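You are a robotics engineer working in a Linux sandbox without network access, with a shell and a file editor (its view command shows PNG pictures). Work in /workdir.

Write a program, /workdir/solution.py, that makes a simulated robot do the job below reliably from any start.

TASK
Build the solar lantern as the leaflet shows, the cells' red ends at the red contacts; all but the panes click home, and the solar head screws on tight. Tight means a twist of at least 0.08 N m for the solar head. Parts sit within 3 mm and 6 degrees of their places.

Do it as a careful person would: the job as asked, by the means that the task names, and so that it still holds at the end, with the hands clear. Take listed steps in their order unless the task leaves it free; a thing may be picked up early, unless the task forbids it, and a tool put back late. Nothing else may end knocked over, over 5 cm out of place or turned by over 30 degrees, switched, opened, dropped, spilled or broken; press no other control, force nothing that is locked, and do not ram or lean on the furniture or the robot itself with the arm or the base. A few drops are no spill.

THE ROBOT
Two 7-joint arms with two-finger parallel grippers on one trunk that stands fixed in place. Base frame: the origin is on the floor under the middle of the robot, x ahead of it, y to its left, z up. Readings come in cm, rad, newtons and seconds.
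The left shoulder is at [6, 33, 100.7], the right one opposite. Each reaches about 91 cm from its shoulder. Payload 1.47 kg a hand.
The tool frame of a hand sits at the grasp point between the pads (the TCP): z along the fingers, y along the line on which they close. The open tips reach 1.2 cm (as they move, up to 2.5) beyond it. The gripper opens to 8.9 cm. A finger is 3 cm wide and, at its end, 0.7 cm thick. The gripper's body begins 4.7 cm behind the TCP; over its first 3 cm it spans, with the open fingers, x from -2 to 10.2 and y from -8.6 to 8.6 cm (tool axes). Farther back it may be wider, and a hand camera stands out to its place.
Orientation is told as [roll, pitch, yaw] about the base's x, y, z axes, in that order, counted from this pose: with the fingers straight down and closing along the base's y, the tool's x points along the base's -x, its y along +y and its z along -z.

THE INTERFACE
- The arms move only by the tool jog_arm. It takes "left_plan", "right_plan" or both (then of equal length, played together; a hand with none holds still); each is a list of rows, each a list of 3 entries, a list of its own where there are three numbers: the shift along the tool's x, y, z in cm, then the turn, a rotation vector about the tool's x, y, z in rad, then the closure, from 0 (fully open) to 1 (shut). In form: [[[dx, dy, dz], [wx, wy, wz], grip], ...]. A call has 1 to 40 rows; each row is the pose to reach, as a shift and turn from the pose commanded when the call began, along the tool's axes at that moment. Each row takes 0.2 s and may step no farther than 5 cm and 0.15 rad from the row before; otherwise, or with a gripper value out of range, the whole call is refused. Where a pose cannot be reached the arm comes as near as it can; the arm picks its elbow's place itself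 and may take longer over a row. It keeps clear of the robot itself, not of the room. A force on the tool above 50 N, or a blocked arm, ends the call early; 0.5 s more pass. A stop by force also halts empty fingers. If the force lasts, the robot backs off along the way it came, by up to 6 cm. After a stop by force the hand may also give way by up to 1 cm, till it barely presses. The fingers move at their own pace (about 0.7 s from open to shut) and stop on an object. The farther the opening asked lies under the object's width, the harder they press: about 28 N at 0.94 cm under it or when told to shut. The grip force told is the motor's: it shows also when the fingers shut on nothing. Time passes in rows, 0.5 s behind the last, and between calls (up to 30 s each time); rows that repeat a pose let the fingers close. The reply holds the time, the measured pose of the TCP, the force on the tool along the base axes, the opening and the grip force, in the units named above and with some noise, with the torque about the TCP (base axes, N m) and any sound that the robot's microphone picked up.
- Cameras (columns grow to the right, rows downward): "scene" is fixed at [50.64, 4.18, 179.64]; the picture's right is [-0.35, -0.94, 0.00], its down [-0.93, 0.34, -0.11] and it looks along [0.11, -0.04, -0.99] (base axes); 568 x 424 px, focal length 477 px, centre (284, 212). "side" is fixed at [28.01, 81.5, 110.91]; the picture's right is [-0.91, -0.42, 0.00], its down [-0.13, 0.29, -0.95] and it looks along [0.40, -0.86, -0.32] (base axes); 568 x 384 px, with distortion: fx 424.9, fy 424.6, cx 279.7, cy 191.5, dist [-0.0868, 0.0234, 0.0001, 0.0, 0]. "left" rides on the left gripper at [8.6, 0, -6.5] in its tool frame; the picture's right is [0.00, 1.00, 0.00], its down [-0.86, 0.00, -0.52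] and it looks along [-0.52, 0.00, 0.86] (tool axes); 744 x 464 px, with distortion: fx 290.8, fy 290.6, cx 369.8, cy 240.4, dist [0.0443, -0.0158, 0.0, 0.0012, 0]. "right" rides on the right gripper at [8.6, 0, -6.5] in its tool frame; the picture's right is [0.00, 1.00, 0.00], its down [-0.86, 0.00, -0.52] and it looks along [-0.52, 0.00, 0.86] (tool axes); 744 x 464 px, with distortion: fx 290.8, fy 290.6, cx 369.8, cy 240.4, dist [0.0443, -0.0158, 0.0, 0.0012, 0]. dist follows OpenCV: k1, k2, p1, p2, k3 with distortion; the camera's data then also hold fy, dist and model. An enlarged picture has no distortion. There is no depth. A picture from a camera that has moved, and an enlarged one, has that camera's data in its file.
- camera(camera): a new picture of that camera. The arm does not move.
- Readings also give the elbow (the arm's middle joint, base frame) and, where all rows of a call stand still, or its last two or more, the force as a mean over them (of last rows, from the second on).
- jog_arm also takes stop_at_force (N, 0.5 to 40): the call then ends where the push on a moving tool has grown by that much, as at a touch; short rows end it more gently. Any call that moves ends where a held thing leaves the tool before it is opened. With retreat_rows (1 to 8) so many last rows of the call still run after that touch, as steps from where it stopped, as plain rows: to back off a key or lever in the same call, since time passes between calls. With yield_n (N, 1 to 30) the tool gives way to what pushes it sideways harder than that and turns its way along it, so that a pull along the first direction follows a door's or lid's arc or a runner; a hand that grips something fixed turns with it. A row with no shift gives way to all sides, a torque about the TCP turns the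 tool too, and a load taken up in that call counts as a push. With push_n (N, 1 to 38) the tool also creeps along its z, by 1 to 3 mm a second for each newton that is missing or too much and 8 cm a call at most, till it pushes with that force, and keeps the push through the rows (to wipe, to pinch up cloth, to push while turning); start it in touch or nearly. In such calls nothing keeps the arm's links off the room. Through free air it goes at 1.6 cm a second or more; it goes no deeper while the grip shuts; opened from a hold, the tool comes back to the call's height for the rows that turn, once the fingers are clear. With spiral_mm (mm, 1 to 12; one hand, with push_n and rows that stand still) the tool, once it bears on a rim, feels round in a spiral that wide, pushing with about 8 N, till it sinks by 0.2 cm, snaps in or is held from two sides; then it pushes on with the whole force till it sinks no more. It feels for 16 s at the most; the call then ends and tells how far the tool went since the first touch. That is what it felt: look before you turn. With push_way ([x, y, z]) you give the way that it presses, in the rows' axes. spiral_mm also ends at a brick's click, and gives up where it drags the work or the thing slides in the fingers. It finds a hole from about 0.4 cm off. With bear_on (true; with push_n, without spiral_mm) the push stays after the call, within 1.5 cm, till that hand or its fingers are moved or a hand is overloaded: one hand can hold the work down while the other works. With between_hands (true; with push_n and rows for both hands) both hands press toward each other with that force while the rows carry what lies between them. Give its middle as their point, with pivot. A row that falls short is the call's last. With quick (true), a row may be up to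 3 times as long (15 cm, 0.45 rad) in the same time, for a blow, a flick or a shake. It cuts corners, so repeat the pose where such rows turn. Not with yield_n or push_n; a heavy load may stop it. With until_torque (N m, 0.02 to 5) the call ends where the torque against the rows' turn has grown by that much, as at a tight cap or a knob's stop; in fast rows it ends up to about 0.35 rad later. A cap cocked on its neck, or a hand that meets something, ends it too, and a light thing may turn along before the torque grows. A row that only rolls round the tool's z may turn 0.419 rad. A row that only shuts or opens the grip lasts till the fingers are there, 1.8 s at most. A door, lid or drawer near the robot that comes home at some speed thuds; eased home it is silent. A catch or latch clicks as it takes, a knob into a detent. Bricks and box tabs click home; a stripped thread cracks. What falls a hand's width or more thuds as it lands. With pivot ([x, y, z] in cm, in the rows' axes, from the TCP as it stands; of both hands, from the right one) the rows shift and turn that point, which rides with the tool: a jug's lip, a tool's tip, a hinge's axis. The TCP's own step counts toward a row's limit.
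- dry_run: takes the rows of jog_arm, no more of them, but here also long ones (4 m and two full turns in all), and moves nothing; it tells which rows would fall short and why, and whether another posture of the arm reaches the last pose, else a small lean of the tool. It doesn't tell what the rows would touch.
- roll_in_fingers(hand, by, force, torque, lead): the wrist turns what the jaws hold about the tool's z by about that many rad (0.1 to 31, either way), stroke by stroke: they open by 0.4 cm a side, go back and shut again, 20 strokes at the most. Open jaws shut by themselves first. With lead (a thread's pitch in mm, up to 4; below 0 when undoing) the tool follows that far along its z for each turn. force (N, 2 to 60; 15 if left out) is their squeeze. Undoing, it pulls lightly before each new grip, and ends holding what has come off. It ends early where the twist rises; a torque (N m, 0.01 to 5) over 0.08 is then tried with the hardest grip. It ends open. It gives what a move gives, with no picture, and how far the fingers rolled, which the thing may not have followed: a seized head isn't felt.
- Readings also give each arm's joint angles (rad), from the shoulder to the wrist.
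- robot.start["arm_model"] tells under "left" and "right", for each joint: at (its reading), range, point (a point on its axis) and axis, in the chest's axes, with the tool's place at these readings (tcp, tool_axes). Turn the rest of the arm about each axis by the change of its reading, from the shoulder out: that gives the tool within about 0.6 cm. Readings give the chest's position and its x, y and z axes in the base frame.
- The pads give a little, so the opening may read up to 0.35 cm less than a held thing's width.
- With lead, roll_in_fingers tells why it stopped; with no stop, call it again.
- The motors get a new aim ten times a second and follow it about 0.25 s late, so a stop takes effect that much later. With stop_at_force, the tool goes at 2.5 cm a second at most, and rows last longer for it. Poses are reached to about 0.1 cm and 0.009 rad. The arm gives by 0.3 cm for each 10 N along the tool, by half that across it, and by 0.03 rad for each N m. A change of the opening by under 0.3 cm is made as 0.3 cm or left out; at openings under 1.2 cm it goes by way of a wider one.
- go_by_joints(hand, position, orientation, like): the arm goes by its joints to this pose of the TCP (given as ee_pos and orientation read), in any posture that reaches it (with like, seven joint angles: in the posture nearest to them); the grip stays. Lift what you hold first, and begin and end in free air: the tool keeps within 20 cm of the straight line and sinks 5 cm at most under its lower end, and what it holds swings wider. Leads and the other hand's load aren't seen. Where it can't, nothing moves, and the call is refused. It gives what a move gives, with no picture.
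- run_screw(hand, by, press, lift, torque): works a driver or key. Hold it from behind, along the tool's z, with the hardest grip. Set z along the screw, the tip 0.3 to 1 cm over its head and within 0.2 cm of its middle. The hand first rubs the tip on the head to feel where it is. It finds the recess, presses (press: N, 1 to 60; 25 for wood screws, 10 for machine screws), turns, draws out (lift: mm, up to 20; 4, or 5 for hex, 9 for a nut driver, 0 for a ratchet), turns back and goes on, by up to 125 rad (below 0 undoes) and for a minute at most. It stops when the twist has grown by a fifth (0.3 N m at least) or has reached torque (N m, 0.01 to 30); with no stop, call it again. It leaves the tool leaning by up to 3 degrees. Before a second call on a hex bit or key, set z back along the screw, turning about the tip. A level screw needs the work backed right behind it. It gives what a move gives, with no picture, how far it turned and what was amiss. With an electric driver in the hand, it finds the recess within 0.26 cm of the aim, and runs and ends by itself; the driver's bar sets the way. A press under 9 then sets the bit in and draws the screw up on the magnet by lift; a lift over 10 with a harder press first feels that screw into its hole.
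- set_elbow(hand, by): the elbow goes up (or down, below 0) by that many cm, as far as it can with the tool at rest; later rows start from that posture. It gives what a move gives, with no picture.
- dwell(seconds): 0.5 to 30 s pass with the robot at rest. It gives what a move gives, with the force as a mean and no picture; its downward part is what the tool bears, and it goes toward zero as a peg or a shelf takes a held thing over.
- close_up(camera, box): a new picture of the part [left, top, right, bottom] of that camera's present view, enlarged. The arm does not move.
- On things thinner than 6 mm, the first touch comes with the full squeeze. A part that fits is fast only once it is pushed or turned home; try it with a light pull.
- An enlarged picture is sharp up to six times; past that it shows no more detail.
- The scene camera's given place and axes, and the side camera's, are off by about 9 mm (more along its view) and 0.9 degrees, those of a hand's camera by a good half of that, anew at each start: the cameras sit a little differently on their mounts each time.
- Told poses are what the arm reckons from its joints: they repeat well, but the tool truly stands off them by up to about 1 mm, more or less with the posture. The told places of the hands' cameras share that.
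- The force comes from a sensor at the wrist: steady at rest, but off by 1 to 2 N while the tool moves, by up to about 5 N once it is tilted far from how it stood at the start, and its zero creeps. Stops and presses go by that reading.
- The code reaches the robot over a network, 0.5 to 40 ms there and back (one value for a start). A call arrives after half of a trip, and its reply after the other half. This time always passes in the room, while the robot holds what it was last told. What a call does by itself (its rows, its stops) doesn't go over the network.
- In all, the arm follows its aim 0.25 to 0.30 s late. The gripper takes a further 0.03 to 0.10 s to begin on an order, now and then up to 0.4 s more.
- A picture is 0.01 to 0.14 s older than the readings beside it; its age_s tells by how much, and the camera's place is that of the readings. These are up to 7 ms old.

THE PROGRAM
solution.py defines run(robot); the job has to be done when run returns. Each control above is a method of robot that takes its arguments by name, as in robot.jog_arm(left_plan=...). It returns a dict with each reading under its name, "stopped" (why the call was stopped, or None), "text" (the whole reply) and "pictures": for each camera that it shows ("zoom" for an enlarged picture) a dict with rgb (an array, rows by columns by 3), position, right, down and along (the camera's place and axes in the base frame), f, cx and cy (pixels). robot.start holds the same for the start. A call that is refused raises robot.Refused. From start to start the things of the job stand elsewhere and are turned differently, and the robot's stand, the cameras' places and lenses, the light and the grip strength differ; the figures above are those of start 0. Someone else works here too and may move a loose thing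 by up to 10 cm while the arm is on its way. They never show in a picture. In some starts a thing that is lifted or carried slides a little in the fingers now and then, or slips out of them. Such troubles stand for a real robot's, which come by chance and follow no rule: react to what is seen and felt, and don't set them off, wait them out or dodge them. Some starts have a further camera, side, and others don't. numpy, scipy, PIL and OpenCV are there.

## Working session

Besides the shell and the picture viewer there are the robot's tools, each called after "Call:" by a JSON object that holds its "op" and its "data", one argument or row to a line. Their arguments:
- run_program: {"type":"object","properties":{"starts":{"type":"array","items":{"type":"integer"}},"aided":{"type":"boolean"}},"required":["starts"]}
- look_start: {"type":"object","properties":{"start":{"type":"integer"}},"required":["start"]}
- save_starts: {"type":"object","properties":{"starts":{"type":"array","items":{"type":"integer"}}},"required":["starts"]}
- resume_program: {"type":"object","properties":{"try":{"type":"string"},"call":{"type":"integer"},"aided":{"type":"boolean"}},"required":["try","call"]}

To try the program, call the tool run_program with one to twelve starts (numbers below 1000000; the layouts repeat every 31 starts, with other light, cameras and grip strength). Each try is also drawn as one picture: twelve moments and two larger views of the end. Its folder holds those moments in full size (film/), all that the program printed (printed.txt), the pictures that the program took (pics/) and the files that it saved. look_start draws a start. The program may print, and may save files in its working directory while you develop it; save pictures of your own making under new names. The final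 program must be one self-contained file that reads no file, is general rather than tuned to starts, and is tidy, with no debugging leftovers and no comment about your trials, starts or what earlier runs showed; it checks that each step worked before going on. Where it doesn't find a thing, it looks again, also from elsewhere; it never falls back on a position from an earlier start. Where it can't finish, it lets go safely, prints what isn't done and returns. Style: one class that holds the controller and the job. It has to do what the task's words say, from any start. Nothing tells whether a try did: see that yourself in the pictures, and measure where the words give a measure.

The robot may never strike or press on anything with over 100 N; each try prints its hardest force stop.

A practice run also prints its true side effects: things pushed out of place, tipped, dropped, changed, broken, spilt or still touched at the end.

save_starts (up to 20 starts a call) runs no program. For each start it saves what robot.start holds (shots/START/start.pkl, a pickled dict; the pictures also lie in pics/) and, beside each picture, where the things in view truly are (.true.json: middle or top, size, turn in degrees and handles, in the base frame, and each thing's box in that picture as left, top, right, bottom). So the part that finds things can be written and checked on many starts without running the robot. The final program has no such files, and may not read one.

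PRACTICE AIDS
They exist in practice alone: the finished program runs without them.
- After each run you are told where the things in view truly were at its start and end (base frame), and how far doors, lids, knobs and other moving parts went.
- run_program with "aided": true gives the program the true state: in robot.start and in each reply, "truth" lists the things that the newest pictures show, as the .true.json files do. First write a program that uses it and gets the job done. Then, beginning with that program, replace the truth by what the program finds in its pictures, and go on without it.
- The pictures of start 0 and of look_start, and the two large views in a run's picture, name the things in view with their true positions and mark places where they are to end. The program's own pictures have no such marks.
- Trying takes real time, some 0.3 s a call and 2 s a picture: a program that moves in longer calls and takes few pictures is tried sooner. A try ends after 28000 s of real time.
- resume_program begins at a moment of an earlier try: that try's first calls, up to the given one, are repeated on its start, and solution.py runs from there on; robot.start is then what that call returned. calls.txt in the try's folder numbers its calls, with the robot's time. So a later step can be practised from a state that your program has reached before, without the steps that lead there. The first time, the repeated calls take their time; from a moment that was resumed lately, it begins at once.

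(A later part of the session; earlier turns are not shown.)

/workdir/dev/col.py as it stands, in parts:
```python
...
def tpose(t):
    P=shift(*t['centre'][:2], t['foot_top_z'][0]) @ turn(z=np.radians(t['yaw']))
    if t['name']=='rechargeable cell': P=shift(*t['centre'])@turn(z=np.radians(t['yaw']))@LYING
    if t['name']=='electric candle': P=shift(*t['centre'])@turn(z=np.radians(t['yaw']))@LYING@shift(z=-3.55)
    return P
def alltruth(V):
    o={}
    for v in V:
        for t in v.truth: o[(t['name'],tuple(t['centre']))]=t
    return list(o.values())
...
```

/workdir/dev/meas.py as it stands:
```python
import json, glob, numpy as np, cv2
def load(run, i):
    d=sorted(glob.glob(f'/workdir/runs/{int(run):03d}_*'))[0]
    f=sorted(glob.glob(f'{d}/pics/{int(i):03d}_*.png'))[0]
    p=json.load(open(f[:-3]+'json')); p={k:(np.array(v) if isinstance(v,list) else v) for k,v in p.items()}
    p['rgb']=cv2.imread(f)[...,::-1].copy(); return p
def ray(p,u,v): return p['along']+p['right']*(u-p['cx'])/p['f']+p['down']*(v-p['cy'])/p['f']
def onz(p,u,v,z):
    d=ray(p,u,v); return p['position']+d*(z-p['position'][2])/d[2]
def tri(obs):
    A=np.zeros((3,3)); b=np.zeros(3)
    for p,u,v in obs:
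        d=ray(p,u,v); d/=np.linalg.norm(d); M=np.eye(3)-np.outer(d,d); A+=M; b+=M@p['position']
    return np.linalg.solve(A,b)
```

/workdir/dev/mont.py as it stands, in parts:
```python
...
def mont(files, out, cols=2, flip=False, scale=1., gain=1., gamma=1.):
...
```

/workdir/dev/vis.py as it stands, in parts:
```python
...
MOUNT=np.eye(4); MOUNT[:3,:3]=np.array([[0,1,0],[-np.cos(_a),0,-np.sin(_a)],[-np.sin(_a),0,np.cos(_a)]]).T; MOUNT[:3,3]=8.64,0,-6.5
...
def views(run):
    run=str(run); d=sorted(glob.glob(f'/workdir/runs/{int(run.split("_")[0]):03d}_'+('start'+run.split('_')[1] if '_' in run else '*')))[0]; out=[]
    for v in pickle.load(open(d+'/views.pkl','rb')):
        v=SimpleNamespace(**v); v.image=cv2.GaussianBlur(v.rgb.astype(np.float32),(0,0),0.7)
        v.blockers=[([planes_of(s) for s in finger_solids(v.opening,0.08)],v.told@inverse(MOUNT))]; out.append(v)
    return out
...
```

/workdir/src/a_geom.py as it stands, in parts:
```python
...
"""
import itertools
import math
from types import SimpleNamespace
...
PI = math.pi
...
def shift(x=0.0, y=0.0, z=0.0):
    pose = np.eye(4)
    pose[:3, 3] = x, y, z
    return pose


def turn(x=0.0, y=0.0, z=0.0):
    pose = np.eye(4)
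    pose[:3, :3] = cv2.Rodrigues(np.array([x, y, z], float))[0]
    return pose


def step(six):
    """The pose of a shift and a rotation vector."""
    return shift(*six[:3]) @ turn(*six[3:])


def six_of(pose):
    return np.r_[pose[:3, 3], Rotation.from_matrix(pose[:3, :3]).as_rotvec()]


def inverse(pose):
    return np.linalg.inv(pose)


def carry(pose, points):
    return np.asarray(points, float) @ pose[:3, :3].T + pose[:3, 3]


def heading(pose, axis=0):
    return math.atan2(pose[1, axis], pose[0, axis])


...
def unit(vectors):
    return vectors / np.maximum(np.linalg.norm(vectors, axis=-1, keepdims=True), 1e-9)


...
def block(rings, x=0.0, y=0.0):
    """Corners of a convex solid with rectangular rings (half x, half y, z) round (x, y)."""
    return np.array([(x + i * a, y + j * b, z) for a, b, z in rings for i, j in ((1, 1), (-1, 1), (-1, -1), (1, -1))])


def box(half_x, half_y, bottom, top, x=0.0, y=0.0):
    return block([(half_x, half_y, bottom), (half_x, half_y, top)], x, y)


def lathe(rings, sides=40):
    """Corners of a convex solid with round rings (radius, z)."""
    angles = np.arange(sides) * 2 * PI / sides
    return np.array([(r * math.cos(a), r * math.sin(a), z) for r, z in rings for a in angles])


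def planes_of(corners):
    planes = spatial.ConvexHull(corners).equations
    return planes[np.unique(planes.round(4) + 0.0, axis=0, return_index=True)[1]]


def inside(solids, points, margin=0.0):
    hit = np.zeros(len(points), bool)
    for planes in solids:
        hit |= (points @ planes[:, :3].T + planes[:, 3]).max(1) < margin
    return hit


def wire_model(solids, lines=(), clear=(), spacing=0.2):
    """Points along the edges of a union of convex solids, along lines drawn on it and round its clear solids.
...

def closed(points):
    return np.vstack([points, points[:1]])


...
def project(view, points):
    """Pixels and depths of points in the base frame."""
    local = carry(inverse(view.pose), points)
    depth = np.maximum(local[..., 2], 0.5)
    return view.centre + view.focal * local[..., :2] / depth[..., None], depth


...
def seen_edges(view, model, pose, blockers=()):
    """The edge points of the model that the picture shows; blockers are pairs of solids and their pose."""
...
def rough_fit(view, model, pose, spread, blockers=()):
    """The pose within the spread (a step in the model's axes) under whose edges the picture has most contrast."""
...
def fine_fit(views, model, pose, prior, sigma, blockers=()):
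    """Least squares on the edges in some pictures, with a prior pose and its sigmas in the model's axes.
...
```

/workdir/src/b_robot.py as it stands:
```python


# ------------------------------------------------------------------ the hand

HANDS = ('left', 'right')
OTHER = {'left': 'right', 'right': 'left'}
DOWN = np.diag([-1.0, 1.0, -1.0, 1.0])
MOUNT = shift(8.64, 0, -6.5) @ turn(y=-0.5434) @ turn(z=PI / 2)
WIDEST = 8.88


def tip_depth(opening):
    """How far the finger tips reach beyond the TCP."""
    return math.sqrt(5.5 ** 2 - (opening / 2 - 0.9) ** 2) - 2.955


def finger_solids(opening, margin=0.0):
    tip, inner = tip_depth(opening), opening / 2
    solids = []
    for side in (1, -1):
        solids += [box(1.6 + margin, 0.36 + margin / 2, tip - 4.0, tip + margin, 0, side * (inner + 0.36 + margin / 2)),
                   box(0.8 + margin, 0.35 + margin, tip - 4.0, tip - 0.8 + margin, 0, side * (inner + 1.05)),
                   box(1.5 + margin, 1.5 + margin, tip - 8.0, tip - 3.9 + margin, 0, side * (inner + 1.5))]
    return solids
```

```bash
cd /workdir && cat > src/b_models.py <<'E'


# ------------------------------------------------------------------ the parts

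DECK = 3.6
UPRIGHT = np.eye(4)
LYING = turn(y=PI / 2)
FLIPPED = turn(x=PI)


def base_model():
    """The base: its foot on z = 0, the red contacts on +x."""
    solids = [block([(6.4, 6.4, 0), (6.4, 6.4, 0.78), (5.68, 5.68, 1.24)]), box(3.83, 3.83, 0, 1.6)]
    for k in range(4):
        solids += [carry(turn(z=k * PI / 2), wall) for wall in (box(0.885, 4.05, 0, DECK, 4.715), box(0.225, 5.6, 0, DECK, 5.375))]
    for side in (1, -1):
        solids.append(box(0.205, 3.83, 1.6, 3.27, side * 3.625))
        for bay in (1.6, -1.6):
            solids.append(box(0.36, 0.66, 1.6, 2.8, side * 2.98, bay))
            solids += [box(0.19, 0.15, 1.6, 2.32, side * 2.1, bay + y) for y in (0.9, -0.9)]
    return wire_model(solids)


def post_model():
    """A tenon, and on it a core with four ribs that leave grooves for the panes."""
    solids = [block([(0.36, 0.36, 0), (0.5, 0.5, 0.25), (0.5, 0.5, 1.6)]),
              block([(0.4, 0.4, 1.6), (0.4, 0.4, 11.78), (0.28, 0.28, 12.1)])]
    solids += [block([(0.295, 0.295, 1.6), (0.295, 0.295, 11.77), (0.16, 0.16, 12.09)], x, y)
               for x in (0.505, -0.505) for y in (0.505, -0.505)]
    return wire_model(solids)


def pane_model():
    """Dark bars in a clear sheet."""
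    bars = [box(3.68, 0.17, low, high) for low, high in ((0.3, 0.8), (4.95, 5.25), (9.4, 9.9))] + [box(0.15, 0.17, 0.8, 9.4)]
    return wire_model(bars, clear=[block([(3.84, 0.15, 0), (4.1, 0.15, 0.26), (4.1, 0.15, 9.94), (3.84, 0.15, 10.2)])])


def kind(name, model, colour, turns, marks=(), rests=(UPRIGHT,), **handling):
    """A kind of thing. It looks the same after so many turns about its z (0: round); marks are a colour and the solid
    that has it; rests are the ways that it lies on a table, the usual one first."""
    return SimpleNamespace(name=name, model=model, colour=colour, turns=turns, rests=rests,
                           marks=[(mark, planes_of(solid)) for mark, solid in marks], **handling)


BASE = kind('base', base_model(), 'dark', 4, [('light', box(3.8, 3.8, 0, 4))])
CELL = kind('cell', wire_model([lathe([(0.7, -2.5), (0.7, 2.4)])], lines=[closed(lathe([(0.702, 1.2)]))]), 'green', 0,
            [('red', box(1, 1, 1.2, 3))], [LYING])
COVER = kind('battery cover', wire_model([block([(3.65, 3.65, 0), (3.75, 3.75, 0.1), (3.75, 3.75, 0.3)]),
                                          lathe([(1.1, 0.3), (1.1, 1.75), (0.95, 1.9)])]), 'white', 4)
CANDLE = kind('candle', wire_model([lathe([(1.7, 0), (1.7, 4.8), (1.5, 5.0)]), lathe([(0.19, 5.0), (0.55, 5.7), (0.1, 7.1)])]),
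              'white', 0, [('warm', box(1, 1, 5.05, 8))], [LYING, UPRIGHT])
POST = kind('post', post_model(), 'dark', 4, rests=[LYING])
PANE = kind('pane', pane_model(), 'dark', 2, rests=[turn(x=PI / 2)])
ROOF = kind('roof', wire_model([block([(6, 6, 0), (6, 6, 1.25), (2.3, 2.3, 3.8)]), lathe([(2, 3.8), (2, 5.83), (1.85, 6)])]), 'dark', 4)
HEAD = kind('solar head', wire_model([lathe([(2.7, 0), (2.7, 2), (2.5, 2.2)])]), 'warm', 0, [('blue', lathe([(1.9, 1.5), (1.9, 3)]))])
REST = kind('cell rest', wire_model([box(3.6, 4.2, 0, 0.8)]), 'warm', 2, [('any', box(2.8, 3.1, 0, 1))])
HOLDER = kind('post holder', wire_model([box(10, 2.8, 0, 2.2)]), 'warm', 2)
RACK = kind('pane rack', wire_model([box(5.45, 9, 0, 2.6)]), 'warm', 2)
LEAFLET = kind('leaflet', wire_model([np.array([(x, y, z) for x in (21, -21) for y, z in ((-9.65, 0), (9.65, 26.5), (-8.5, 0))])],
                                     spacing=1.0), 'white', 1)
E
cat > src/b_search.py <<'E'


# ------------------------------------------------------------------ finding things by their colours

COLOURS = ('dark', 'light', 'white', 'warm', 'red', 'green', 'blue')


def ramp(values, low, high):
    return np.clip((values - low) / (high - low), 0, 1)


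def sample(view, layers, points):
    """The layers' values at points in the base frame, and whether the picture shows these points."""
    columns, rows = np.moveaxis(np.rint(project(view, points)[0]).astype(int), -1, 0)
    height, width = view.open.shape
    shown = (columns >= 0) & (columns < width) & (rows >= 0) & (rows < height)
    columns, rows = columns * shown, rows * shown
    return layers[rows, columns], shown & view.open[rows, columns]


def colour_layers(view, table):
    """How much each pixel has of each of the COLOURS, measured against the grey of the table."""
    logs = np.log(view.image + 4)
    values, shown = sample(view, logs, np.mgrid[45:75, -45:50, 0:1].reshape(3, -1).T + (0, 0, table))
    red, green, blue = np.moveaxis(logs - np.median(values[shown] if shown.sum() > 100 else logs.reshape(-1, 3), axis=0), 2, 0)
    level, grey = (red + green + blue) / 3, 1 - ramp(np.abs(red - blue) + np.abs(2 * green - red - blue) / 2, 0.2, 0.4)
    dark = ramp(-level, 0.2, 0.55) * grey
    return np.dstack([dark, 1 - dark, ramp(level, -0.1, 0.4) * grey, ramp(red - blue, 0.2, 0.5), ramp(red - green, 0.25, 0.6),
                      ramp(green - np.maximum(red, blue), 0.1, 0.4), ramp(blue - red, 0.1, 0.3)]).astype(np.float32)


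def resting(kind, rest):
    """The pose of a thing that lies so on z = 0, its middle over the origin."""
    corners = carry(rest, kind.model.corners)
    low, high = corners.min(0), corners.max(0)
    return shift(*-(low + high)[:2] / 2, -low[2]) @ rest


def probes(kind, lie):
    """Points on top of a thing that lies so, and round it, with the weights of the colours expected there."""
    corners = carry(lie, kind.model.corners)
    pitch = max(np.ptp(corners, axis=0).max() / 45, 0.15)
    low, high = corners.min(0) - (5 * pitch, 5 * pitch, 0), corners.max(0) + (5 * pitch, 5 * pitch, 0)
    grid = np.stack(np.meshgrid(*(np.arange(a + pitch / 2, b, pitch) for a, b in zip(low, high)), indexing='ij'), -1)
    full = inside(kind.model.solids, carry(inverse(lie), grid.reshape(-1, 3)), pitch / 4).reshape(grid.shape[:3])
    covered = full.any(2)
    distance, nearest = ndimage.distance_transform_edt(~covered, return_indices=True)
    top = grid[:, :, 0].copy()
    top[..., 2] = np.where(full, grid[..., 2], 0).max(2)[tuple(nearest)]
    random = np.random.default_rng(0)
    on, around = random.choice(top[covered], 48), random.choice(top[(distance > 2.5) & (distance < 4.5)], 48)
    names = np.full(48, kind.colour, object)
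    for colour, planes in kind.marks:
        names[inside([planes], carry(inverse(lie), on))] = colour
    weights = np.stack([(names[:, None] == COLOURS) / (names != 'any').sum(), np.tile(np.equal(COLOURS, kind.colour) / -48, (48, 1))], 1)
    return np.stack([on, around], 1).reshape(-1, 3), weights.reshape(96, -1).astype(np.float32)


def likeness(views, points, weights):
    """How well the colours at the points (last axes: point, coordinate) are those that the weights expect."""
    total, count = 0.0, 0
    for view in views:
        values, shown = sample(view, view.colours, points)
        total, count = total + (values * weights).sum(-1) * shown, count + shown
    return (total / np.maximum(count, 1)).sum(-1)


def likely_poses(views, kind, lie, low, high, count=3):
    """The poses between two corners of the table at which the pictures' colours are most like the thing's."""
    points, weights = probes(kind, lie)
    width, length = np.sort(np.ptp(carry(lie, kind.model.corners), axis=0)[:2])
    pitch = float(np.clip(width / 6, 0.5, 2.0))
    period = 2 * PI / (kind.turns or 12) if abs(lie[2, 2]) > 0.9 else 2 * PI
    trials = np.mgrid[low[0]:high[0]:pitch, low[1]:high[1]:pitch, 0:period:min(2 * pitch / length, 0.3)].reshape(3, -1).T
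    scores = np.zeros(len(trials))
    for chunk in np.split(np.arange(len(points)), [4, 12, 28, 56]):
        flat = (trials[:, :1] + 1j * trials[:, 1:2]) + np.exp(1j * trials[:, 2:]) * (points[chunk, 0] + 1j * points[chunk, 1])
        scores += likeness(views, np.dstack([flat.real, flat.imag, np.broadcast_to(points[chunk, 2], flat.shape)]), weights[chunk])
        best = np.argsort(-scores)[:max(len(trials) // 6, 2000)]
        trials, scores = trials[best], scores[best]
    poses = []
    while len(trials) and len(poses) < count:
        poses.append(shift(*trials[0, :2]) @ turn(z=trials[0, 2]) @ lie)
        trials = trials[np.linalg.norm(trials[:, :2] - trials[0, :2], axis=1) > max(width / 2, 2.0)]
    return poses


def table_edge(views, frame, reach, length):
    """The frame moved along its x and turned a little, onto the straight edge that is darker on its -x side."""
    offsets, slopes, along = np.meshgrid(np.arange(0, reach, 0.3), np.linspace(-0.1, 0.1, 11), np.linspace(-length, length, 40) / 2,
                                         indexing='ij')
    total, count = 0.0, 0
    for view in views:
        logs = np.log(view.image.mean(2) + 4)
        (outer, first), (inner, second) = (sample(view, logs, carry(frame, np.stack([offsets + slopes * along + side, along, 0 * along], -1)))
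                                           for side in (-0.5, 0.5))
        total, count = total + (inner - outer) * (first & second), count + (first & second)
    contrast = np.clip(total / np.maximum(count, 1), -0.1, 0.3).mean(2)
    best = np.unravel_index(contrast.argmax(), contrast.shape)
    return frame @ shift(offsets[best][0]) @ turn(z=-slopes[best][0]), float(contrast[best])
E
cat >> dev/vis.py <<'E'
def prep(v, table=74.):
    m=np.ones(v.image.shape[:2],np.uint8); tool=v.told@inverse(MOUNT)
    for s in finger_solids(v.opening,0.2): cv2.fillConvexPoly(m,cv2.convexHull(project(v,carry(tool,s))[0].round().astype(np.int32)),0)
    v.open=m>0; v.colours=colour_layers(v,table); return v
E
cat > dev/f1.py <<'E'
import sys,time; sys.path.insert(0,'/workdir/dev')
from vis import *
from col import tpose, alltruth
NAME={'base':'lantern base','cell':'rechargeable cell','battery cover':'battery cover','candle':'electric candle','roof':'lantern roof','solar head':'solar head','cell rest':'cell rest','post holder':'post holder','pane rack':'pane holder','leaflet':'leaflet'}
def calib(V,B):
    obs=[]
    for v in V:
        if v.tag=='cal':
            T=rough_fit(v,BASE.model,B,[1.5,1.5,1,.02,.02,.05],v.blockers); T,q=fine_fit([v],BASE.model,T,B,[1,1,1,.1,.1,.1]); obs.append((v.hand,v.told,inverse(v.pose)@T))
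    W=np.array([1,1,1,10,10,10])/0.03
    def res(p):
        fix={'left':step(p[:6]),'right':step(p[6:12])}
        return np.concatenate([six_of(inverse(B)@told@fix[h]@C)*W for h,told,C in obs]+[p[:12]/np.tile([.5,.5,.5,.01,.01,.01],2)])
    p=optimize.least_squares(res,np.zeros(12)).x
    for v in V: v.pose=v.told@step(p[:6] if v.hand=='left' else p[6:])
if __name__=='__main__':
  for s in map(int,sys.argv[1:]):
    V=views(f'11_{s}'); T=alltruth(V); B=[tpose(t) for t in T if t['name']=='lantern base'][0]
    S=[prep(v) for v in V[:4]]; o=[]
    for K in (BASE,LEAFLET,ROOF,RACK,HOLDER,REST,CELL,COVER,HEAD,CANDLE):
        t0=time.time(); lie=shift(z=74.5 if K is CELL else 74)@resting(K,K.rests[0])
        lo,hi=((70,-30),(115,30)) if K is LEAFLET else ((28,-55),(95,50))
        P=likely_poses(S,K,lie,lo,hi); pts,w=probes(K,lie)
        tr=[tpose(t) for t in T if t['name']==NAME[K.name]]
        if K is RACK: tr=[p@turn(z=PI/2) for p in tr]
        r=[]
        for p in P:
            e=min([np.linalg.norm((p-q)[:2,3]) for q in tr] or [-1])
            r.append(f"{likeness(S,carry(p@inverse(lie),pts),w):.2f}/{e:.1f}")
        o.append(f"{K.name[-6:]} {' '.join(r[:3 if K is CELL else 2])}")
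        if K is BASE: calib(V,B)
    f,c1=table_edge(S,shift(22,5,74),38,70); r,c2=table_edge(S[1::2],shift(65,-68,74)@turn(z=PI/2),28,35)
    w,c3=table_edge(S[1::2],shift(25,-40,0)@turn(z=-PI/2),32,40)
    print(s,' | '.join(o),f"|| front {f[0,3]:.1f} {heading(f):.2f} {c1:.2f} right {r[1,3]:.1f} {heading(r)-PI/2:.2f} {c2:.2f} wall {w[1,3]:.1f} {heading(w)+PI/2:.2f} {c3:.2f}")
E
time python3 dev/f1.py 31 32 33 34 35 36 37 38 39 40 41 42
```

```text
31 base 0.61/39.9 0.40/1.0 | eaflet 0.34/23.5 0.29/16.8 | roof 0.79/0.4 0.40/40.0 | e rack 0.63/1.1 0.50/5.1 | holder 0.67/0.5 0.62/3.3 | l rest 0.55/2.9 0.46/0.9 | cell 0.62/0.2 0.60/0.3 0.40/1.9 |  cover 0.53/0.2 0.29/27.5 | r head 0.34/0.9 0.16/26.4 | candle 0.64/4.4 0.63/0.5 || front 49.3 0.00 0.28 right -48.5 0.00 0.27 wall -49.9 -0.02 0.16
32 base 0.58/0.5 0.43/29.2 | eaflet 0.40/12.2 0.36/22.7 | roof 0.69/1.0 0.40/43.3 | e rack 0.79/0.7 0.41/5.3 | holder 0.74/0.5 0.67/3.2 | l rest 0.58/1.4 0.50/18.9 | cell 0.77/0.1 0.72/0.3 0.41/2.1 |  cover 0.57/0.5 0.24/49.9 | r head 0.26/0.7 0.13/18.9 | candle 0.68/0.4 0.62/5.1 || front 44.2 0.00 0.30 right -49.1 0.00 0.30 wall -49.6 0.08 0.12
33 base 0.46/1.3 0.42/48.5 | eaflet 0.34/-1.0 0.33/-1.0 | roof 0.69/0.6 0.39/32.6 | e rack 0.63/2.0 0.40/7.7 | holder 0.67/2.5 0.60/17.6 | l rest 0.61/0.5 0.47/47.8 | cell 0.69/0.1 0.56/0.3 0.34/2.0 |  cover 0.45/0.6 0.31/5.3 | r head 0.35/0.5 0.21/2.8 | candle 0.71/0.2 0.58/5.0 || front 49.3 0.00 0.30 right -58.7 -0.02 0.28 wall -60.1 -0.02 0.15
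34 base 0.53/18.4 0.53/0.4 | eaflet 0.36/22.7 0.33/9.5 | roof 0.81/0.5 0.45/37.2 | e rack 0.71/0.7 0.52/7.1 | holder 0.78/2.7 0.65/0.2 | l rest 0.47/36.8 0.46/5.9 | cell 0.72/0.1 0.71/0.2 0.45/2.1 |  cover 0.64/0.5 0.31/35.0 | r head 0.60/0.1 0.19/3.2 | candle 0.68/0.3 0.64/4.8 || front 44.2 0.00 0.30 right -48.8 0.00 0.30 wall -49.9 0.00 0.09
35 base 0.69/0.1 0.43/50.7 | eaflet 0.46/14.0 0.43/11.7 | roof 0.81/0.4 0.43/40.7 | e rack 0.67/1.7 0.48/7.4 | holder 0.77/2.1 0.68/5.8 | l rest 0.46/37.0 0.43/29.1 | cell 0.70/0.2 0.68/0.3 0.39/2.0 |  cover 0.48/1.0 0.33/44.1 | r head 0.62/0.4 0.17/25.2 | candle 0.67/0.4 0.50/4.3 || front 39.7 0.00 0.30 right -48.8 0.00 0.29 wall -42.7 0.10 0.08
36 base 0.53/1.1 0.45/42.7 | eaflet 0.38/15.7 0.37/29.3 | roof 0.68/1.7 0.39/4.6 | e rack 0.61/1.6 0.36/7.3 | holder 0.65/2.9 0.57/0.4 | l rest 0.62/0.6 0.44/3.6 | cell 0.74/0.1 0.59/0.4 0.38/2.4 |  cover 0.54/0.5 0.26/28.9 | r head 0.47/0.2 0.19/3.4 | candle 0.64/0.6 0.53/4.7 || front 49.3 0.00 0.30 right -48.5 0.00 0.28 wall -49.9 0.00 0.15
37 base 0.47/1.1 0.45/38.3 | eaflet 0.39/19.1 0.39/10.0 | roof 0.74/0.8 0.48/50.4 | e rack 0.74/0.6 0.56/6.0 | holder 0.77/0.5 0.75/3.3 | l rest 0.53/-1.0 0.43/-1.0 | cell 0.69/0.1 0.67/0.2 0.45/2.0 |  cover 0.60/0.2 0.31/47.6 | r head 0.35/0.6 0.24/58.6 | candle 0.70/0.3 0.58/4.9 || front 39.7 0.00 0.30 right -48.8 0.00 0.30 wall -51.7 -0.10 0.07
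38 base 0.53/0.5 0.44/42.5 | eaflet 0.43/7.6 0.41/13.0 | roof 0.63/1.1 0.48/44.6 | e rack 0.65/1.4 0.48/7.2 | holder 0.75/2.1 0.63/5.8 | l rest 0.44/46.9 0.42/38.8 | cell 0.71/0.1 0.66/0.2 0.32/2.3 |  cover 0.45/0.8 0.33/50.3 | r head 0.29/0.4 0.16/45.1 | candle 0.61/4.6 0.57/0.5 || front 39.7 0.00 0.30 right -49.1 0.02 0.30 wall -63.1 -0.04 0.06
39 base 0.54/0.9 0.47/20.3 | eaflet 0.33/-1.0 0.31/-1.0 | roof 0.83/0.4 0.45/20.1 | e rack 0.67/1.4 0.46/8.9 | holder 0.76/0.4 0.68/3.2 | l rest 0.47/43.0 0.39/36.7 | cell 0.67/0.1 0.65/0.1 0.47/2.0 |  cover 0.55/1.0 0.26/15.5 | r head 0.42/0.3 0.22/3.0 | candle 0.67/0.7 0.63/4.7 || front 39.7 0.00 0.30 right -48.8 0.02 0.30 wall -49.6 0.00 0.13
40 base 0.48/37.2 0.44/2.3 | eaflet 0.41/-1.0 0.37/-1.0 | roof 0.71/1.0 0.44/49.6 | e rack 0.69/0.1 0.49/5.8 | holder 0.72/2.3 0.64/5.1 | l rest 0.42/30.1 0.39/7.5 | cell 0.74/0.2 0.72/0.5 0.37/2.3 |  cover 0.49/0.4 0.22/11.1 | r head 0.45/0.5 0.20/13.7 | candle 0.71/4.9 0.71/0.6 || front 44.5 0.00 0.30 right -48.8 0.00 0.30 wall -42.4 -0.04 0.09
41 base 0.57/0.8 0.39/26.3 | eaflet 0.41/-1.0 0.39/-1.0 | roof 0.88/0.3 0.47/37.1 | e rack 0.74/0.9 0.43/6.3 | holder 0.76/2.4 0.70/0.6 | l rest 0.40/23.2 0.40/39.1 | cell 0.74/0.1 0.73/0.2 0.49/2.0 |  cover 0.56/0.7 0.31/52.9 | r head 0.37/0.4 0.16/3.4 | candle 0.68/0.8 0.65/4.7 || front 39.7 0.00 0.30 right -48.8 0.00 0.30 wall -47.8 -0.06 0.09
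42 base 0.48/1.1 0.44/11.2 | eaflet 0.43/1.2 0.38/13.6 | roof 0.89/0.4 0.42/33.7 | e rack 0.76/0.3 0.53/6.0 | holder 0.72/2.3 0.64/5.6 | l rest 0.41/36.7 0.38/40.4 | cell 0.74/0.2 0.69/0.3 0.40/49.9 |  cover 0.56/0.8 0.28/52.8 | r head 0.30/0.5 0.18/3.5 | candle 0.65/0.2 0.51/5.1 || front 29.5 0.00 0.26 right -48.8 0.00 0.29 wall -49.0 -0.06 0.17
real	2m14.511s
user	2m19.625s
sys	0m19.004s
```

```bash
cd /workdir && python3 - <<'E'
s=open('src/a_geom.py').read()
s=s.replace('''def closed(points):
''','''def assembled(members):
    """One wire model of several, each with its pose."""
    edges = [np.hstack([carry(pose, model.edges[:, :3])] + [model.edges[:, k:k + 3] @ pose[:3, :3].T for k in (3, 6, 9)])
             for model, pose in members]
    return SimpleNamespace(edges=np.vstack(edges), rounded=np.concatenate([model.rounded for model, _ in members]),
                           solids=[planes @ inverse(pose) for model, pose in members for planes in model.solids],
                           corners=np.vstack([carry(pose, model.corners) for model, pose in members]))


def closed(points):
''')
s+='''

def refit(views, model, pose, frame, spread, blockers=()):
    """The pose of a model that may have moved by the spread (a step in the frame's axes), and its support."""
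    local = inverse(frame) @ pose
    model = assembled([(model, local)])
    best = max(views, key=lambda view: len(seen_edges(view, model, frame, view.blockers))) if len(views) > 1 else views[0]
    near, near_support = fine_fit(views, model, frame, frame, spread, blockers)
    far, far_support = fine_fit(views, model, rough_fit(best, model, frame, spread, [*blockers, *best.blockers]), frame, spread, blockers)
    return (far @ local, far_support) if far_support > near_support + 0.02 else (near @ local, near_support)


# ------------------------------------------------------------------ clearance

def cuboid(x, y, z):
    """A box between the given limits, as the matrix that maps the cube from -1 to 1 onto it."""
    limits = np.array([x, y, z], float)
    return shift(*limits.mean(1)) @ np.diag([*np.ptp(limits, axis=1) / 2, 1])


def bounds(boxes):
    half = np.abs(boxes[..., :3, :3]).sum(-1)
    return boxes[..., :3, 3] - half, boxes[..., :3, 3] + half


def clearance(first, second, most=3.0):
    """The narrowest gap between two sets of boxes; below 0 where they overlap."""
    (low, high), (other_low, other_high) = bounds(first), bounds(second)
    i, j = np.nonzero((np.maximum(low[:, None] - other_high, other_low - high[:, None]) < most).all(2))
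    if not len(i):
        return most
    sides = np.concatenate([first[i, :3, :3], second[j, :3, :3]], 2).transpose(0, 2, 1)
    ways = unit(np.concatenate([sides, np.cross(sides[:, :3, None], sides[:, None, 3:]).reshape(-1, 9, 3) + 1e-6], 1))
    apart = np.abs(ways @ (first[i, :3, 3:] - second[j, :3, 3:]))[..., 0] - np.abs(ways @ sides.transpose(0, 2, 1)).sum(2)
    return min(float(apart.max(1).min()), most)
'''
open('src/a_geom.py','w').write(s)

s=open('src/b_models.py').read()
s=s[:s.index('def kind(')]+'''def describe(name, model, colour, turns, marks=(), rests=(UPRIGHT,), **handling):
    """A kind of thing.

    It looks the same after so many turns about its z (0: it is round). marks are a colour and the solid that has it;
    rests are the ways that it lies on a table, the usual one first. A part has pinches: the point between the pads,
    its width there and in how many directions round its z it can be taken. The tips go deep past that point and may
    lean by tilt; lead is how high the part waits over its seat.
    """
    return SimpleNamespace(name=name, model=model, colour=colour, turns=turns, rests=rests,
                           box=cuboid(*np.c_[model.corners.min(0), model.corners.max(0)]),
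                           marks=[(mark, planes_of(solid)) for mark, solid in marks], **handling)


BASE = describe('base', base_model(), 'dark', 4, [('other', box(3.8, 3.8, 0, 4))],
                pinches=[((0, side * 4.715, 2.9), 1.77, 2) for side in (1, -1)], deep=1.0, tilt=0.8)
CELL = describe('cell', wire_model([lathe([(0.7, -2.5), (0.7, 2.4)])], lines=[closed(lathe([(0.702, 1.2)]))]), 'green', 0,
                [('red', box(1, 1, 1.2, 3))], [LYING], pinches=[((0, 0, 0), 1.4, 2)], deep=0.3, tilt=0.1, lead=2.8)
COVER = describe('battery cover', wire_model([block([(3.65, 3.65, 0), (3.75, 3.75, 0.1), (3.75, 3.75, 0.3)]),
                                              lathe([(1.1, 0.3), (1.1, 1.75), (0.95, 1.9)])]), 'white', 4,
                 pinches=[((0, 0, 1.2), 2.2, 16)], deep=0.65, tilt=0.3, lead=1.4)
CANDLE = describe('candle', wire_model([lathe([(1.7, 0), (1.7, 4.8), (1.5, 5.0)]), lathe([(0.19, 5.0), (0.55, 5.7), (0.1, 7.1)])]),
                  'white', 0, [('warm', box(1, 1, 5.05, 8))], [LYING, UPRIGHT],
                  pinches=[((0, 0, 3.0), 3.4, 16)], deep=1.4, tilt=0.85, lead=2.5)
POST = describe('post', post_model(), 'dark', 4, rests=[LYING], pinches=[((0, 0, 10.6), 1.6, 4)], deep=1.2, tilt=0.85, lead=2.3)
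PANE = describe('pane', pane_model(), 'dark', 2, rests=[turn(x=PI / 2)], pinches=[((0, 0, 8.7), 0.34, 2)], deep=1.4, tilt=0.45, lead=11.3)
ROOF = describe('roof', wire_model([block([(6, 6, 0), (6, 6, 1.25), (2.3, 2.3, 3.8)]), lathe([(2, 3.8), (2, 5.83), (1.85, 6)])]),
                'dark', 4, pinches=[((0, 0, 5.0), 4.0, 16)], deep=0.9, tilt=0.45, lead=1.9)
HEAD = describe('solar head', wire_model([lathe([(2.7, 0), (2.7, 2), (2.5, 2.2)])]), 'warm', 0, [('blue', lathe([(1.9, 1.5), (1.9, 3)]))],
                pinches=[((0, 0, 1.2), 5.4, 16)], deep=0.85, tilt=0.0, lead=2.0)
REST = describe('cell rest', wire_model([box(3.6, 4.2, 0, 0.8)]), 'warm', 2, [('any', box(2.8, 3.1, 0, 1))])
HOLDER = describe('post holder', wire_model([box(10, 2.8, 0, 2.2)]), 'warm', 2)
RACK = describe('pane rack', wire_model([box(5.45, 9, 0, 2.6)]), 'warm', 2)

SLOTS = [(HOLDER, POST, [shift(x, 0, 0.6) for x in (-7.2, -2.4, 2.4, 7.2)]),
         (RACK, PANE, [shift(0, y, 0.5) for y in (-6.6, -2.2, 2.2, 6.6)])]
STEPS = [(CELL, [shift(0, y, 2.3) @ LYING for y in (1.6, -1.6)]),
         (COVER, [shift(z=3.28)]),
         (CANDLE, [shift(z=3.58)]),
         (POST, [turn(z=k * PI / 2) @ shift(4.6, 4.6, 2.0) for k in range(4)]),
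         (PANE, [turn(z=k * PI / 2) @ shift(0, 4.6, DECK) for k in range(4)]),
         (ROOF, [shift(z=13.1)]),
         (HEAD, [shift(z=17.9)])]
'''
open('src/b_models.py','w').write(s)

s=open('src/b_robot.py').read()
s=s[:s.index('def finger_solids')]+'''def finger_solids(opening, margin):
    """The fingers as the hand's camera sees them."""
    tip, inner = tip_depth(opening), opening / 2
    solids = []
    for side in (1, -1):
        solids += [box(1.6 + margin, 0.36 + margin / 2, tip - 4.0, tip + margin, 0, side * (inner + 0.36 + margin / 2)),
                   box(0.8 + margin, 0.35 + margin, tip - 4.0, tip - 0.8 + margin, 0, side * (inner + 1.05)),
                   box(1.5 + margin, 1.5 + margin, tip - 8.0, tip - 3.9 + margin, 0, side * (inner + 1.5))]
    return solids


@functools.lru_cache(64)
def hand_boxes(opening):
    """Boxes round the fingers, their links, the gripper's body, its camera and the last joint."""
    tip, inner = tip_depth(opening), opening / 2
    fingers = [cuboid((-half, half), (side * inner, side * (inner + thick)), (tip - far, tip - near)) for side in (1, -1)
               for half, thick, near, far in ((1.6, 0.72, 0, 4), (0.8, 1.4, 0.8, 4), (1.5, 3.0, 3.9, 6), (1.5, 4.8, 6, 11))]
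    return np.array(fingers + [cuboid((-2.4, 2.9), (-5, 5), (-12, -4.6)), cuboid((-5.5, 0), (-3.5, 3.5), (-12, -8.2)),
                               cuboid((2.9, 10.8), (-2, 2), (-10, -6.2)), cuboid((-4.7, 4.7), (-4.7, 6.2), (-30, -12))])


def limb(start, end, axis, sideways):
    """A box round a link of the arm, which reaches sideways along its joint's axis."""
    along = unit(end - start - axis * (axis @ (end - start)))
    frame = shift(*start)
    frame[:3, :3] = np.c_[along, axis, np.cross(along, axis)]
    return frame @ cuboid((-4.5, np.linalg.norm(end - start) + 4.5), (-sideways, 5), (-4.5, 4.5))


def grips(kind, pose, table):
    """The tool's poses, in the part's frame, that hold a part which lies so; with the part's width there."""
    down = -pose[2, :3]
    for point, width, ways in kind.pinches:
        room = carry(pose, point)[2] - table - 0.25
        room = room if kind in (POST, PANE, CANDLE) else min(room, kind.deep)
        deep = min(kind.deep, room)
        for angle, tilt in itertools.product(np.arange(ways) * 2 * PI / ways, (0, 0.1, -0.1, 0.2, -0.2, 0.3, -0.3, 0.45, -0.45,
                                                                               0.6, -0.6, 0.785, -0.785)):
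            closing = turn(z=angle)[:3, 1]
            if abs(closing @ down) < 0.19:
                along = unit(down - closing * (closing @ down))
                frame = shift(*point)
                frame[:3, :3] = np.c_[np.cross(closing, along), closing, along]
                share = min(1.0, room / (deep * math.cos(tilt) + 1.6 * abs(math.sin(tilt))))
                yield frame @ turn(y=tilt) @ shift(1.6 * (1 - share) * np.sign(tilt), 0, share * deep - tip_depth(width)), width
'''
open('src/b_robot.py','w').write(s)
s=open('src/a_geom.py').read().replace('import itertools\n','import functools\nimport itertools\n'); open('src/a_geom.py','w').write(s)

s=open('src/b_search.py').read()
s=s.replace("('dark', 'light', 'white'","('dark', 'white'").replace("np.dstack([dark, 1 - dark, ramp(level, -0.1, 0.4) * grey,","np.dstack([ramp(-level, 0.2, 0.55) * grey, ramp(level, -0.1, 0.4) * grey,").replace("    dark = ramp(-level, 0.2, 0.55) * grey\n","").replace("ramp(blue - red, 0.1, 0.3)","ramp(blue - red, 0.05, 0.25)")
a=s.index("    random = np.random"); b=s.index("def likeness")
s=s[:a]+'''    names = np.where(covered, kind.colour, np.where((distance > 2.5) & (distance < 4.5), 'other', 'any')).astype(object)
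    for colour, planes in kind.marks:
        names[covered & inside([planes], carry(inverse(lie), top.reshape(-1, 3))).reshape(covered.shape)] = colour
    colours = sorted(set(names.ravel()) - {'any', 'other'})
    turns = colours + [kind.colour] * (2 - len(colours)) + ['other'] * 2
    random = np.random.default_rng(0)
    points = np.stack([random.choice(top[names == name], 24) for name in turns], 1).reshape(-1, 3)
    weights = [np.equal(COLOURS, kind.colour) * -1.0 if name == 'other' else np.equal(COLOURS, name) for name in turns]
    return points, np.tile(weights, (24, 1)).astype(np.float32) / 48


'''+s[b:]
a=s.index("def table_edge")
s=s[:a]+'''def straight_edge(views, frame, reach, length, slope):
    """The frame moved along its x, by reach at most, and turned onto an edge that is darker on its -x side; and its contrast."""
    offsets, slopes, along = np.meshgrid(np.arange(0, reach, 0.3), np.arange(-slope, slope + 0.01, 0.02),
                                         np.linspace(-length, length, 30) / 2, indexing='ij')
    total, count = 0.0, 0
    for view in views:
        logs = np.log(view.image.mean(2) + 4)
        (outer, first), (inner, second) = (
            sample(view, logs, carry(frame, np.stack([offsets + slopes * along + side, along, 0 * along], -1))) for side in (-0.4, 0.4))
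        total, count = total + (inner - outer) * (first & second), count + (first & second)
    contrast = np.clip(total / np.maximum(count, 1), -0.1, 0.2).mean(2)
    best = np.unravel_index(ndimage.gaussian_filter(contrast, 0.7).argmax(), contrast.shape)
    return frame @ shift(offsets[best][0]) @ turn(z=-slopes[best][0]), float(contrast[best])
'''
open('src/b_search.py','w').write(s)
E
cat > dev/f2.py <<'E'
import sys,time; sys.path.insert(0,'/workdir/dev')
from f1 import *
for s in map(int,sys.argv[1:]):
    V=views(f'11_{s}'); T=alltruth(V); B=[tpose(t) for t in T if t['name']=='lantern base'][0]
    S=[prep(v) for v in V[:4]]; o=[]
    t0=time.time()
    L,c=max((straight_edge(S[2:],shift(60,y,74),42,42,0.36) for y in range(-21,22,6)),key=lambda r:r[1])
    tr=[tpose(t)@shift(0,-9.65,0) for t in T if t['name']=='leaflet']
    o.append(f"L {L[:2,3].round(1)} {heading(L):.2f} {c:.2f}"+(f" true {tr[0][:2,3].round(1)} {heading(tr[0],1):.2f}" if tr else ''))
    for K in (BASE,ROOF,RACK,HOLDER,CELL,COVER,HEAD,CANDLE):
        lie=shift(z=74.5 if K is CELL else 74)@resting(K,K.rests[0])
        P=likely_poses(S,K,lie,(28,-55),(95,50)); pts,w=probes(K,lie)
        tr=[tpose(t) for t in T if t['name']==NAME[K.name]]
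        r=[]
        for p in P:
            fr=p@inverse(lie)@shift(z=74)
            p,q=refit(S,K.model,p,fr,[3.5 if K is HOLDER else 1.8 if K in (BASE,ROOF,RACK) else 0.8,1.8 if K in (BASE,ROOF,RACK,HOLDER) else .8,.4 if K is BASE else .05,.005,.005,.2])
            e=min([np.linalg.norm((p-x)[:2,3]) for x in tr] or [-1])
            l=likeness(S,carry(p@inverse(lie),pts),w); r.append((l+q,l,q,e))
        r.sort(reverse=True)
        o.append(f"{K.name[-4:]} "+' '.join(f"{l:.2f},{q:.2f}/{e:.1f}" for _,l,q,e in r[:3 if K is CELL else 2]))
        if K is BASE: calib(V,B)
    print(s,'|'.join(o),round(time.time()-t0),flush=True)
E
(python3 dev/f2.py 31 32 33 34 35 36 > /tmp/a.txt & python3 dev/f2.py 37 38 39 40 41 42 > /tmp/b.txt; wait; cat /tmp/a.txt /tmp/b.txt)
```

```text
31 L [92.4  3. ] -0.18 0.17 true [93.1  7. ] -0.17|base 0.48,0.53/1.0 0.18,0.17/49.0|roof 0.92,0.74/0.1 0.37,0.45/38.7|rack 0.63,0.62/0.1 0.54,0.43/2.6|lder 0.62,0.62/0.5 0.62,0.62/0.5|cell 0.52,0.77/0.4 0.58,0.71/0.4 0.37,0.41/2.6|over 0.54,0.66/0.2 0.25,0.21/34.5|head 0.22,0.51/0.8 0.15,0.45/49.2|ndle 0.52,0.74/0.4 0.59,0.33/2.9 25
32 L [ 84.3 -15. ] -0.08 0.17 true [ 84.5 -12.5] -0.07|base 0.47,0.49/1.1 0.26,0.14/21.1|roof 0.93,0.88/0.1 0.23,0.33/21.9|rack 0.73,0.93/0.0 0.23,0.68/18.3|lder 0.70,0.94/0.0 0.70,0.94/0.0|cell 0.89,0.93/0.1 0.90,0.93/0.1 0.34,0.53/2.3|over 0.66,0.89/0.1 0.19,0.32/39.7|head 0.53,0.82/0.1 0.18,0.39/37.9|ndle 0.68,0.85/0.1 0.34,0.38/26.6 26
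33 L [94.8 -9. ] 0.20 0.15|base 0.34,0.55/0.5 0.21,0.25/33.1|roof 0.90,0.81/0.1 0.30,0.25/34.3|rack 0.60,0.90/0.2 0.15,0.47/4.0|lder 0.58,0.94/0.2 0.56,0.87/0.2|cell 0.75,0.98/0.1 0.67,0.98/0.1 0.50,0.56/47.6|over 0.59,0.84/0.1 0.25,0.24/3.3|head 0.56,0.91/0.2 0.17,0.15/45.2|ndle 0.73,0.63/0.2 0.55,0.28/45.0 25
34 L [84.6 -3. ] -0.02 0.19 true [83.9 -4.2] -0.02|base 0.70,0.62/0.3 0.29,0.17/40.0|roof 0.86,0.77/0.1 0.39,0.44/17.5|rack 0.75,0.92/0.1 0.52,0.16/6.9|lder 0.70,0.95/0.1 0.70,0.95/0.1|cell 0.85,0.96/0.1 0.83,0.96/0.0 0.41,0.53/2.9|over 0.67,0.89/0.1 0.30,0.28/34.9|head 0.67,0.90/0.1 0.13,0.32/43.4|ndle 0.67,0.76/0.1 0.53,0.33/13.0 25
35 L [82.2  9. ] -0.24 0.18 true [82.1 10.3] -0.23|base 0.55,0.48/0.7 0.40,0.20/49.4|roof 0.82,0.65/0.3 0.30,0.20/17.7|rack 0.69,0.69/0.1 0.29,0.27/15.9|lder 0.77,0.86/0.1 0.78,0.80/0.2|cell 0.77,0.79/0.2 0.78,0.76/0.2 0.39,0.53/2.0|over 0.61,0.77/0.3 0.27,0.30/43.6|head 0.58,0.86/0.2 0.10,0.28/1.6|ndle 0.68,0.70/0.2 0.45,0.35/68.1 24
36 L [89.1 -9. ] -0.00 0.12 true [ 87.9 -10. ] 0.00|base 0.49,0.52/0.7 0.30,0.05/57.6|roof 0.88,0.85/0.2 0.43,0.17/4.6|rack 0.63,0.88/0.1 0.37,0.23/7.5|lder 0.60,0.94/0.1 0.60,0.94/0.1|cell 0.80,0.95/0.2 0.79,0.96/0.1 0.42,0.39/2.4|over 0.63,0.91/0.2 0.21,0.28/35.5|head 0.51,0.87/0.2 0.23,0.17/9.0|ndle 0.62,0.82/0.1 0.51,0.23/42.1 24
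37 L [80.4  9. ] -0.04 0.18 true [80.4  5.5] -0.03|base 0.72,0.52/0.6 0.31,0.20/33.3|roof 0.95,0.82/0.0 0.39,0.42/36.7|rack 0.75,0.86/0.1 0.41,0.50/5.0|lder 0.71,0.89/0.1 0.71,0.89/0.1|cell 0.83,0.97/0.1 0.81,0.95/0.0 0.38,0.57/2.6|over 0.69,0.89/0.1 0.31,0.29/37.4|head 0.53,0.85/0.0 0.17,0.34/58.5|ndle 0.78,0.84/0.0 0.46,0.33/60.5 25
38 L [ 71.1 -21. ] -0.20 0.11 true [82.   0.8] 0.07|base 0.54,0.59/0.8 0.27,0.15/34.8|roof 0.80,0.71/0.1 0.20,0.38/28.3|rack 0.74,0.59/0.0 0.19,0.53/18.0|lder 0.66,0.86/0.1 0.66,0.86/0.1|cell 0.71,0.78/0.3 0.70,0.77/0.3 0.37,0.48/2.1|over 0.62,0.78/0.0 0.29,0.21/51.1|head 0.48,0.73/0.2 0.16,0.36/17.7|ndle 0.51,0.32/50.0 0.50,0.31/49.5 26
39 L [81. -9.] 0.08 0.19|base 0.51,0.51/0.8 0.27,0.30/38.6|roof 0.85,0.61/0.3 0.41,0.42/20.1|rack 0.78,0.69/0.0 0.36,0.37/7.2|lder 0.74,0.58/0.1 0.62,0.50/0.4|cell 0.72,0.77/0.3 0.68,0.69/0.2 0.36,0.52/2.7|over 0.63,0.74/0.2 0.23,0.27/14.8|head 0.47,0.66/0.2 0.09,0.34/34.0|ndle 0.70,0.58/0.4 0.38,0.27/25.1 25
40 L [87.3  9. ] 0.12 0.19|base 0.57,0.42/0.5 0.30,0.13/28.3|roof 0.89,0.79/0.3 0.47,0.35/26.4|rack 0.69,0.81/0.2 0.38,0.57/5.2|lder 0.65,0.91/0.2 0.65,0.91/0.2|cell 0.83,0.93/0.3 0.80,0.94/0.3 0.35,0.56/2.4|over 0.62,0.86/0.2 0.23,0.21/51.2|head 0.61,0.81/0.4 0.12,0.45/26.5|ndle 0.70,0.76/0.2 0.50,0.33/32.7 24
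41 L [82.5 -3. ] -0.24 0.18|base 0.68,0.58/0.3 0.35,0.20/29.6|roof 0.97,0.82/0.1 0.33,0.44/22.2|rack 0.78,0.84/0.0 0.57,0.63/3.6|lder 0.71,0.87/0.0 0.69,0.63/3.6|cell 0.85,0.93/0.0 0.86,0.89/0.1 0.38,0.63/2.5|over 0.70,0.87/0.1 0.31,0.35/46.8|head 0.67,0.86/0.1 0.09,0.34/31.4|ndle 0.78,0.75/0.1 0.52,0.45/17.2 25
42 L [74.1  3. ] -0.04 0.11 true [69.3  6.7] -0.03|base 0.67,0.60/0.4 0.23,0.15/9.6|roof 0.91,0.65/0.1 0.07,0.42/25.3|rack 0.77,0.96/0.2 0.34,0.61/5.1|lder 0.48,0.93/0.2 0.71,0.56/3.3|cell 0.79,0.97/0.1 0.80,0.91/0.1 0.33,0.48/2.2|over 0.74,0.85/0.1 0.32,0.32/44.6|head 0.57,0.75/0.0 0.08,0.28/26.8|ndle 0.61,0.66/0.1 0.46,0.45/38.2 23
```

```bash
cd /workdir && python3 - <<'E'
import sys; sys.path.insert(0,'/workdir/dev')
from vis import *
import mont
ims=[]
for s,k in ((38,2),(38,3),(42,2),(42,3),(36,3),(34,3),(31,3),(40,2)):
    v=prep(views(f'11_{s}')[k]); logs=np.log(v.image+4)
    val,sh=sample(v,logs,np.mgrid[45:75,-45:50,0:1].reshape(3,-1).T+(0,0,74.))
    L=cv2.GaussianBlur(logs-np.median(val[sh],0),(0,0),1.5)
    w=L[...,0]-L[...,2]; lv=L.mean(2)
    ims.append(cv2.cvtColor((255*ramp(w,-0.02,0.08)).astype(np.uint8),cv2.COLOR_GRAY2BGR)); ims.append(cv2.cvtColor((255*ramp(lv,-0.2,0.4)).astype(np.uint8),cv2.COLOR_GRAY2BGR))
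mont.mont(ims,'view/m.png',4,scale=0.45)
E
```

```text
(no output)
```

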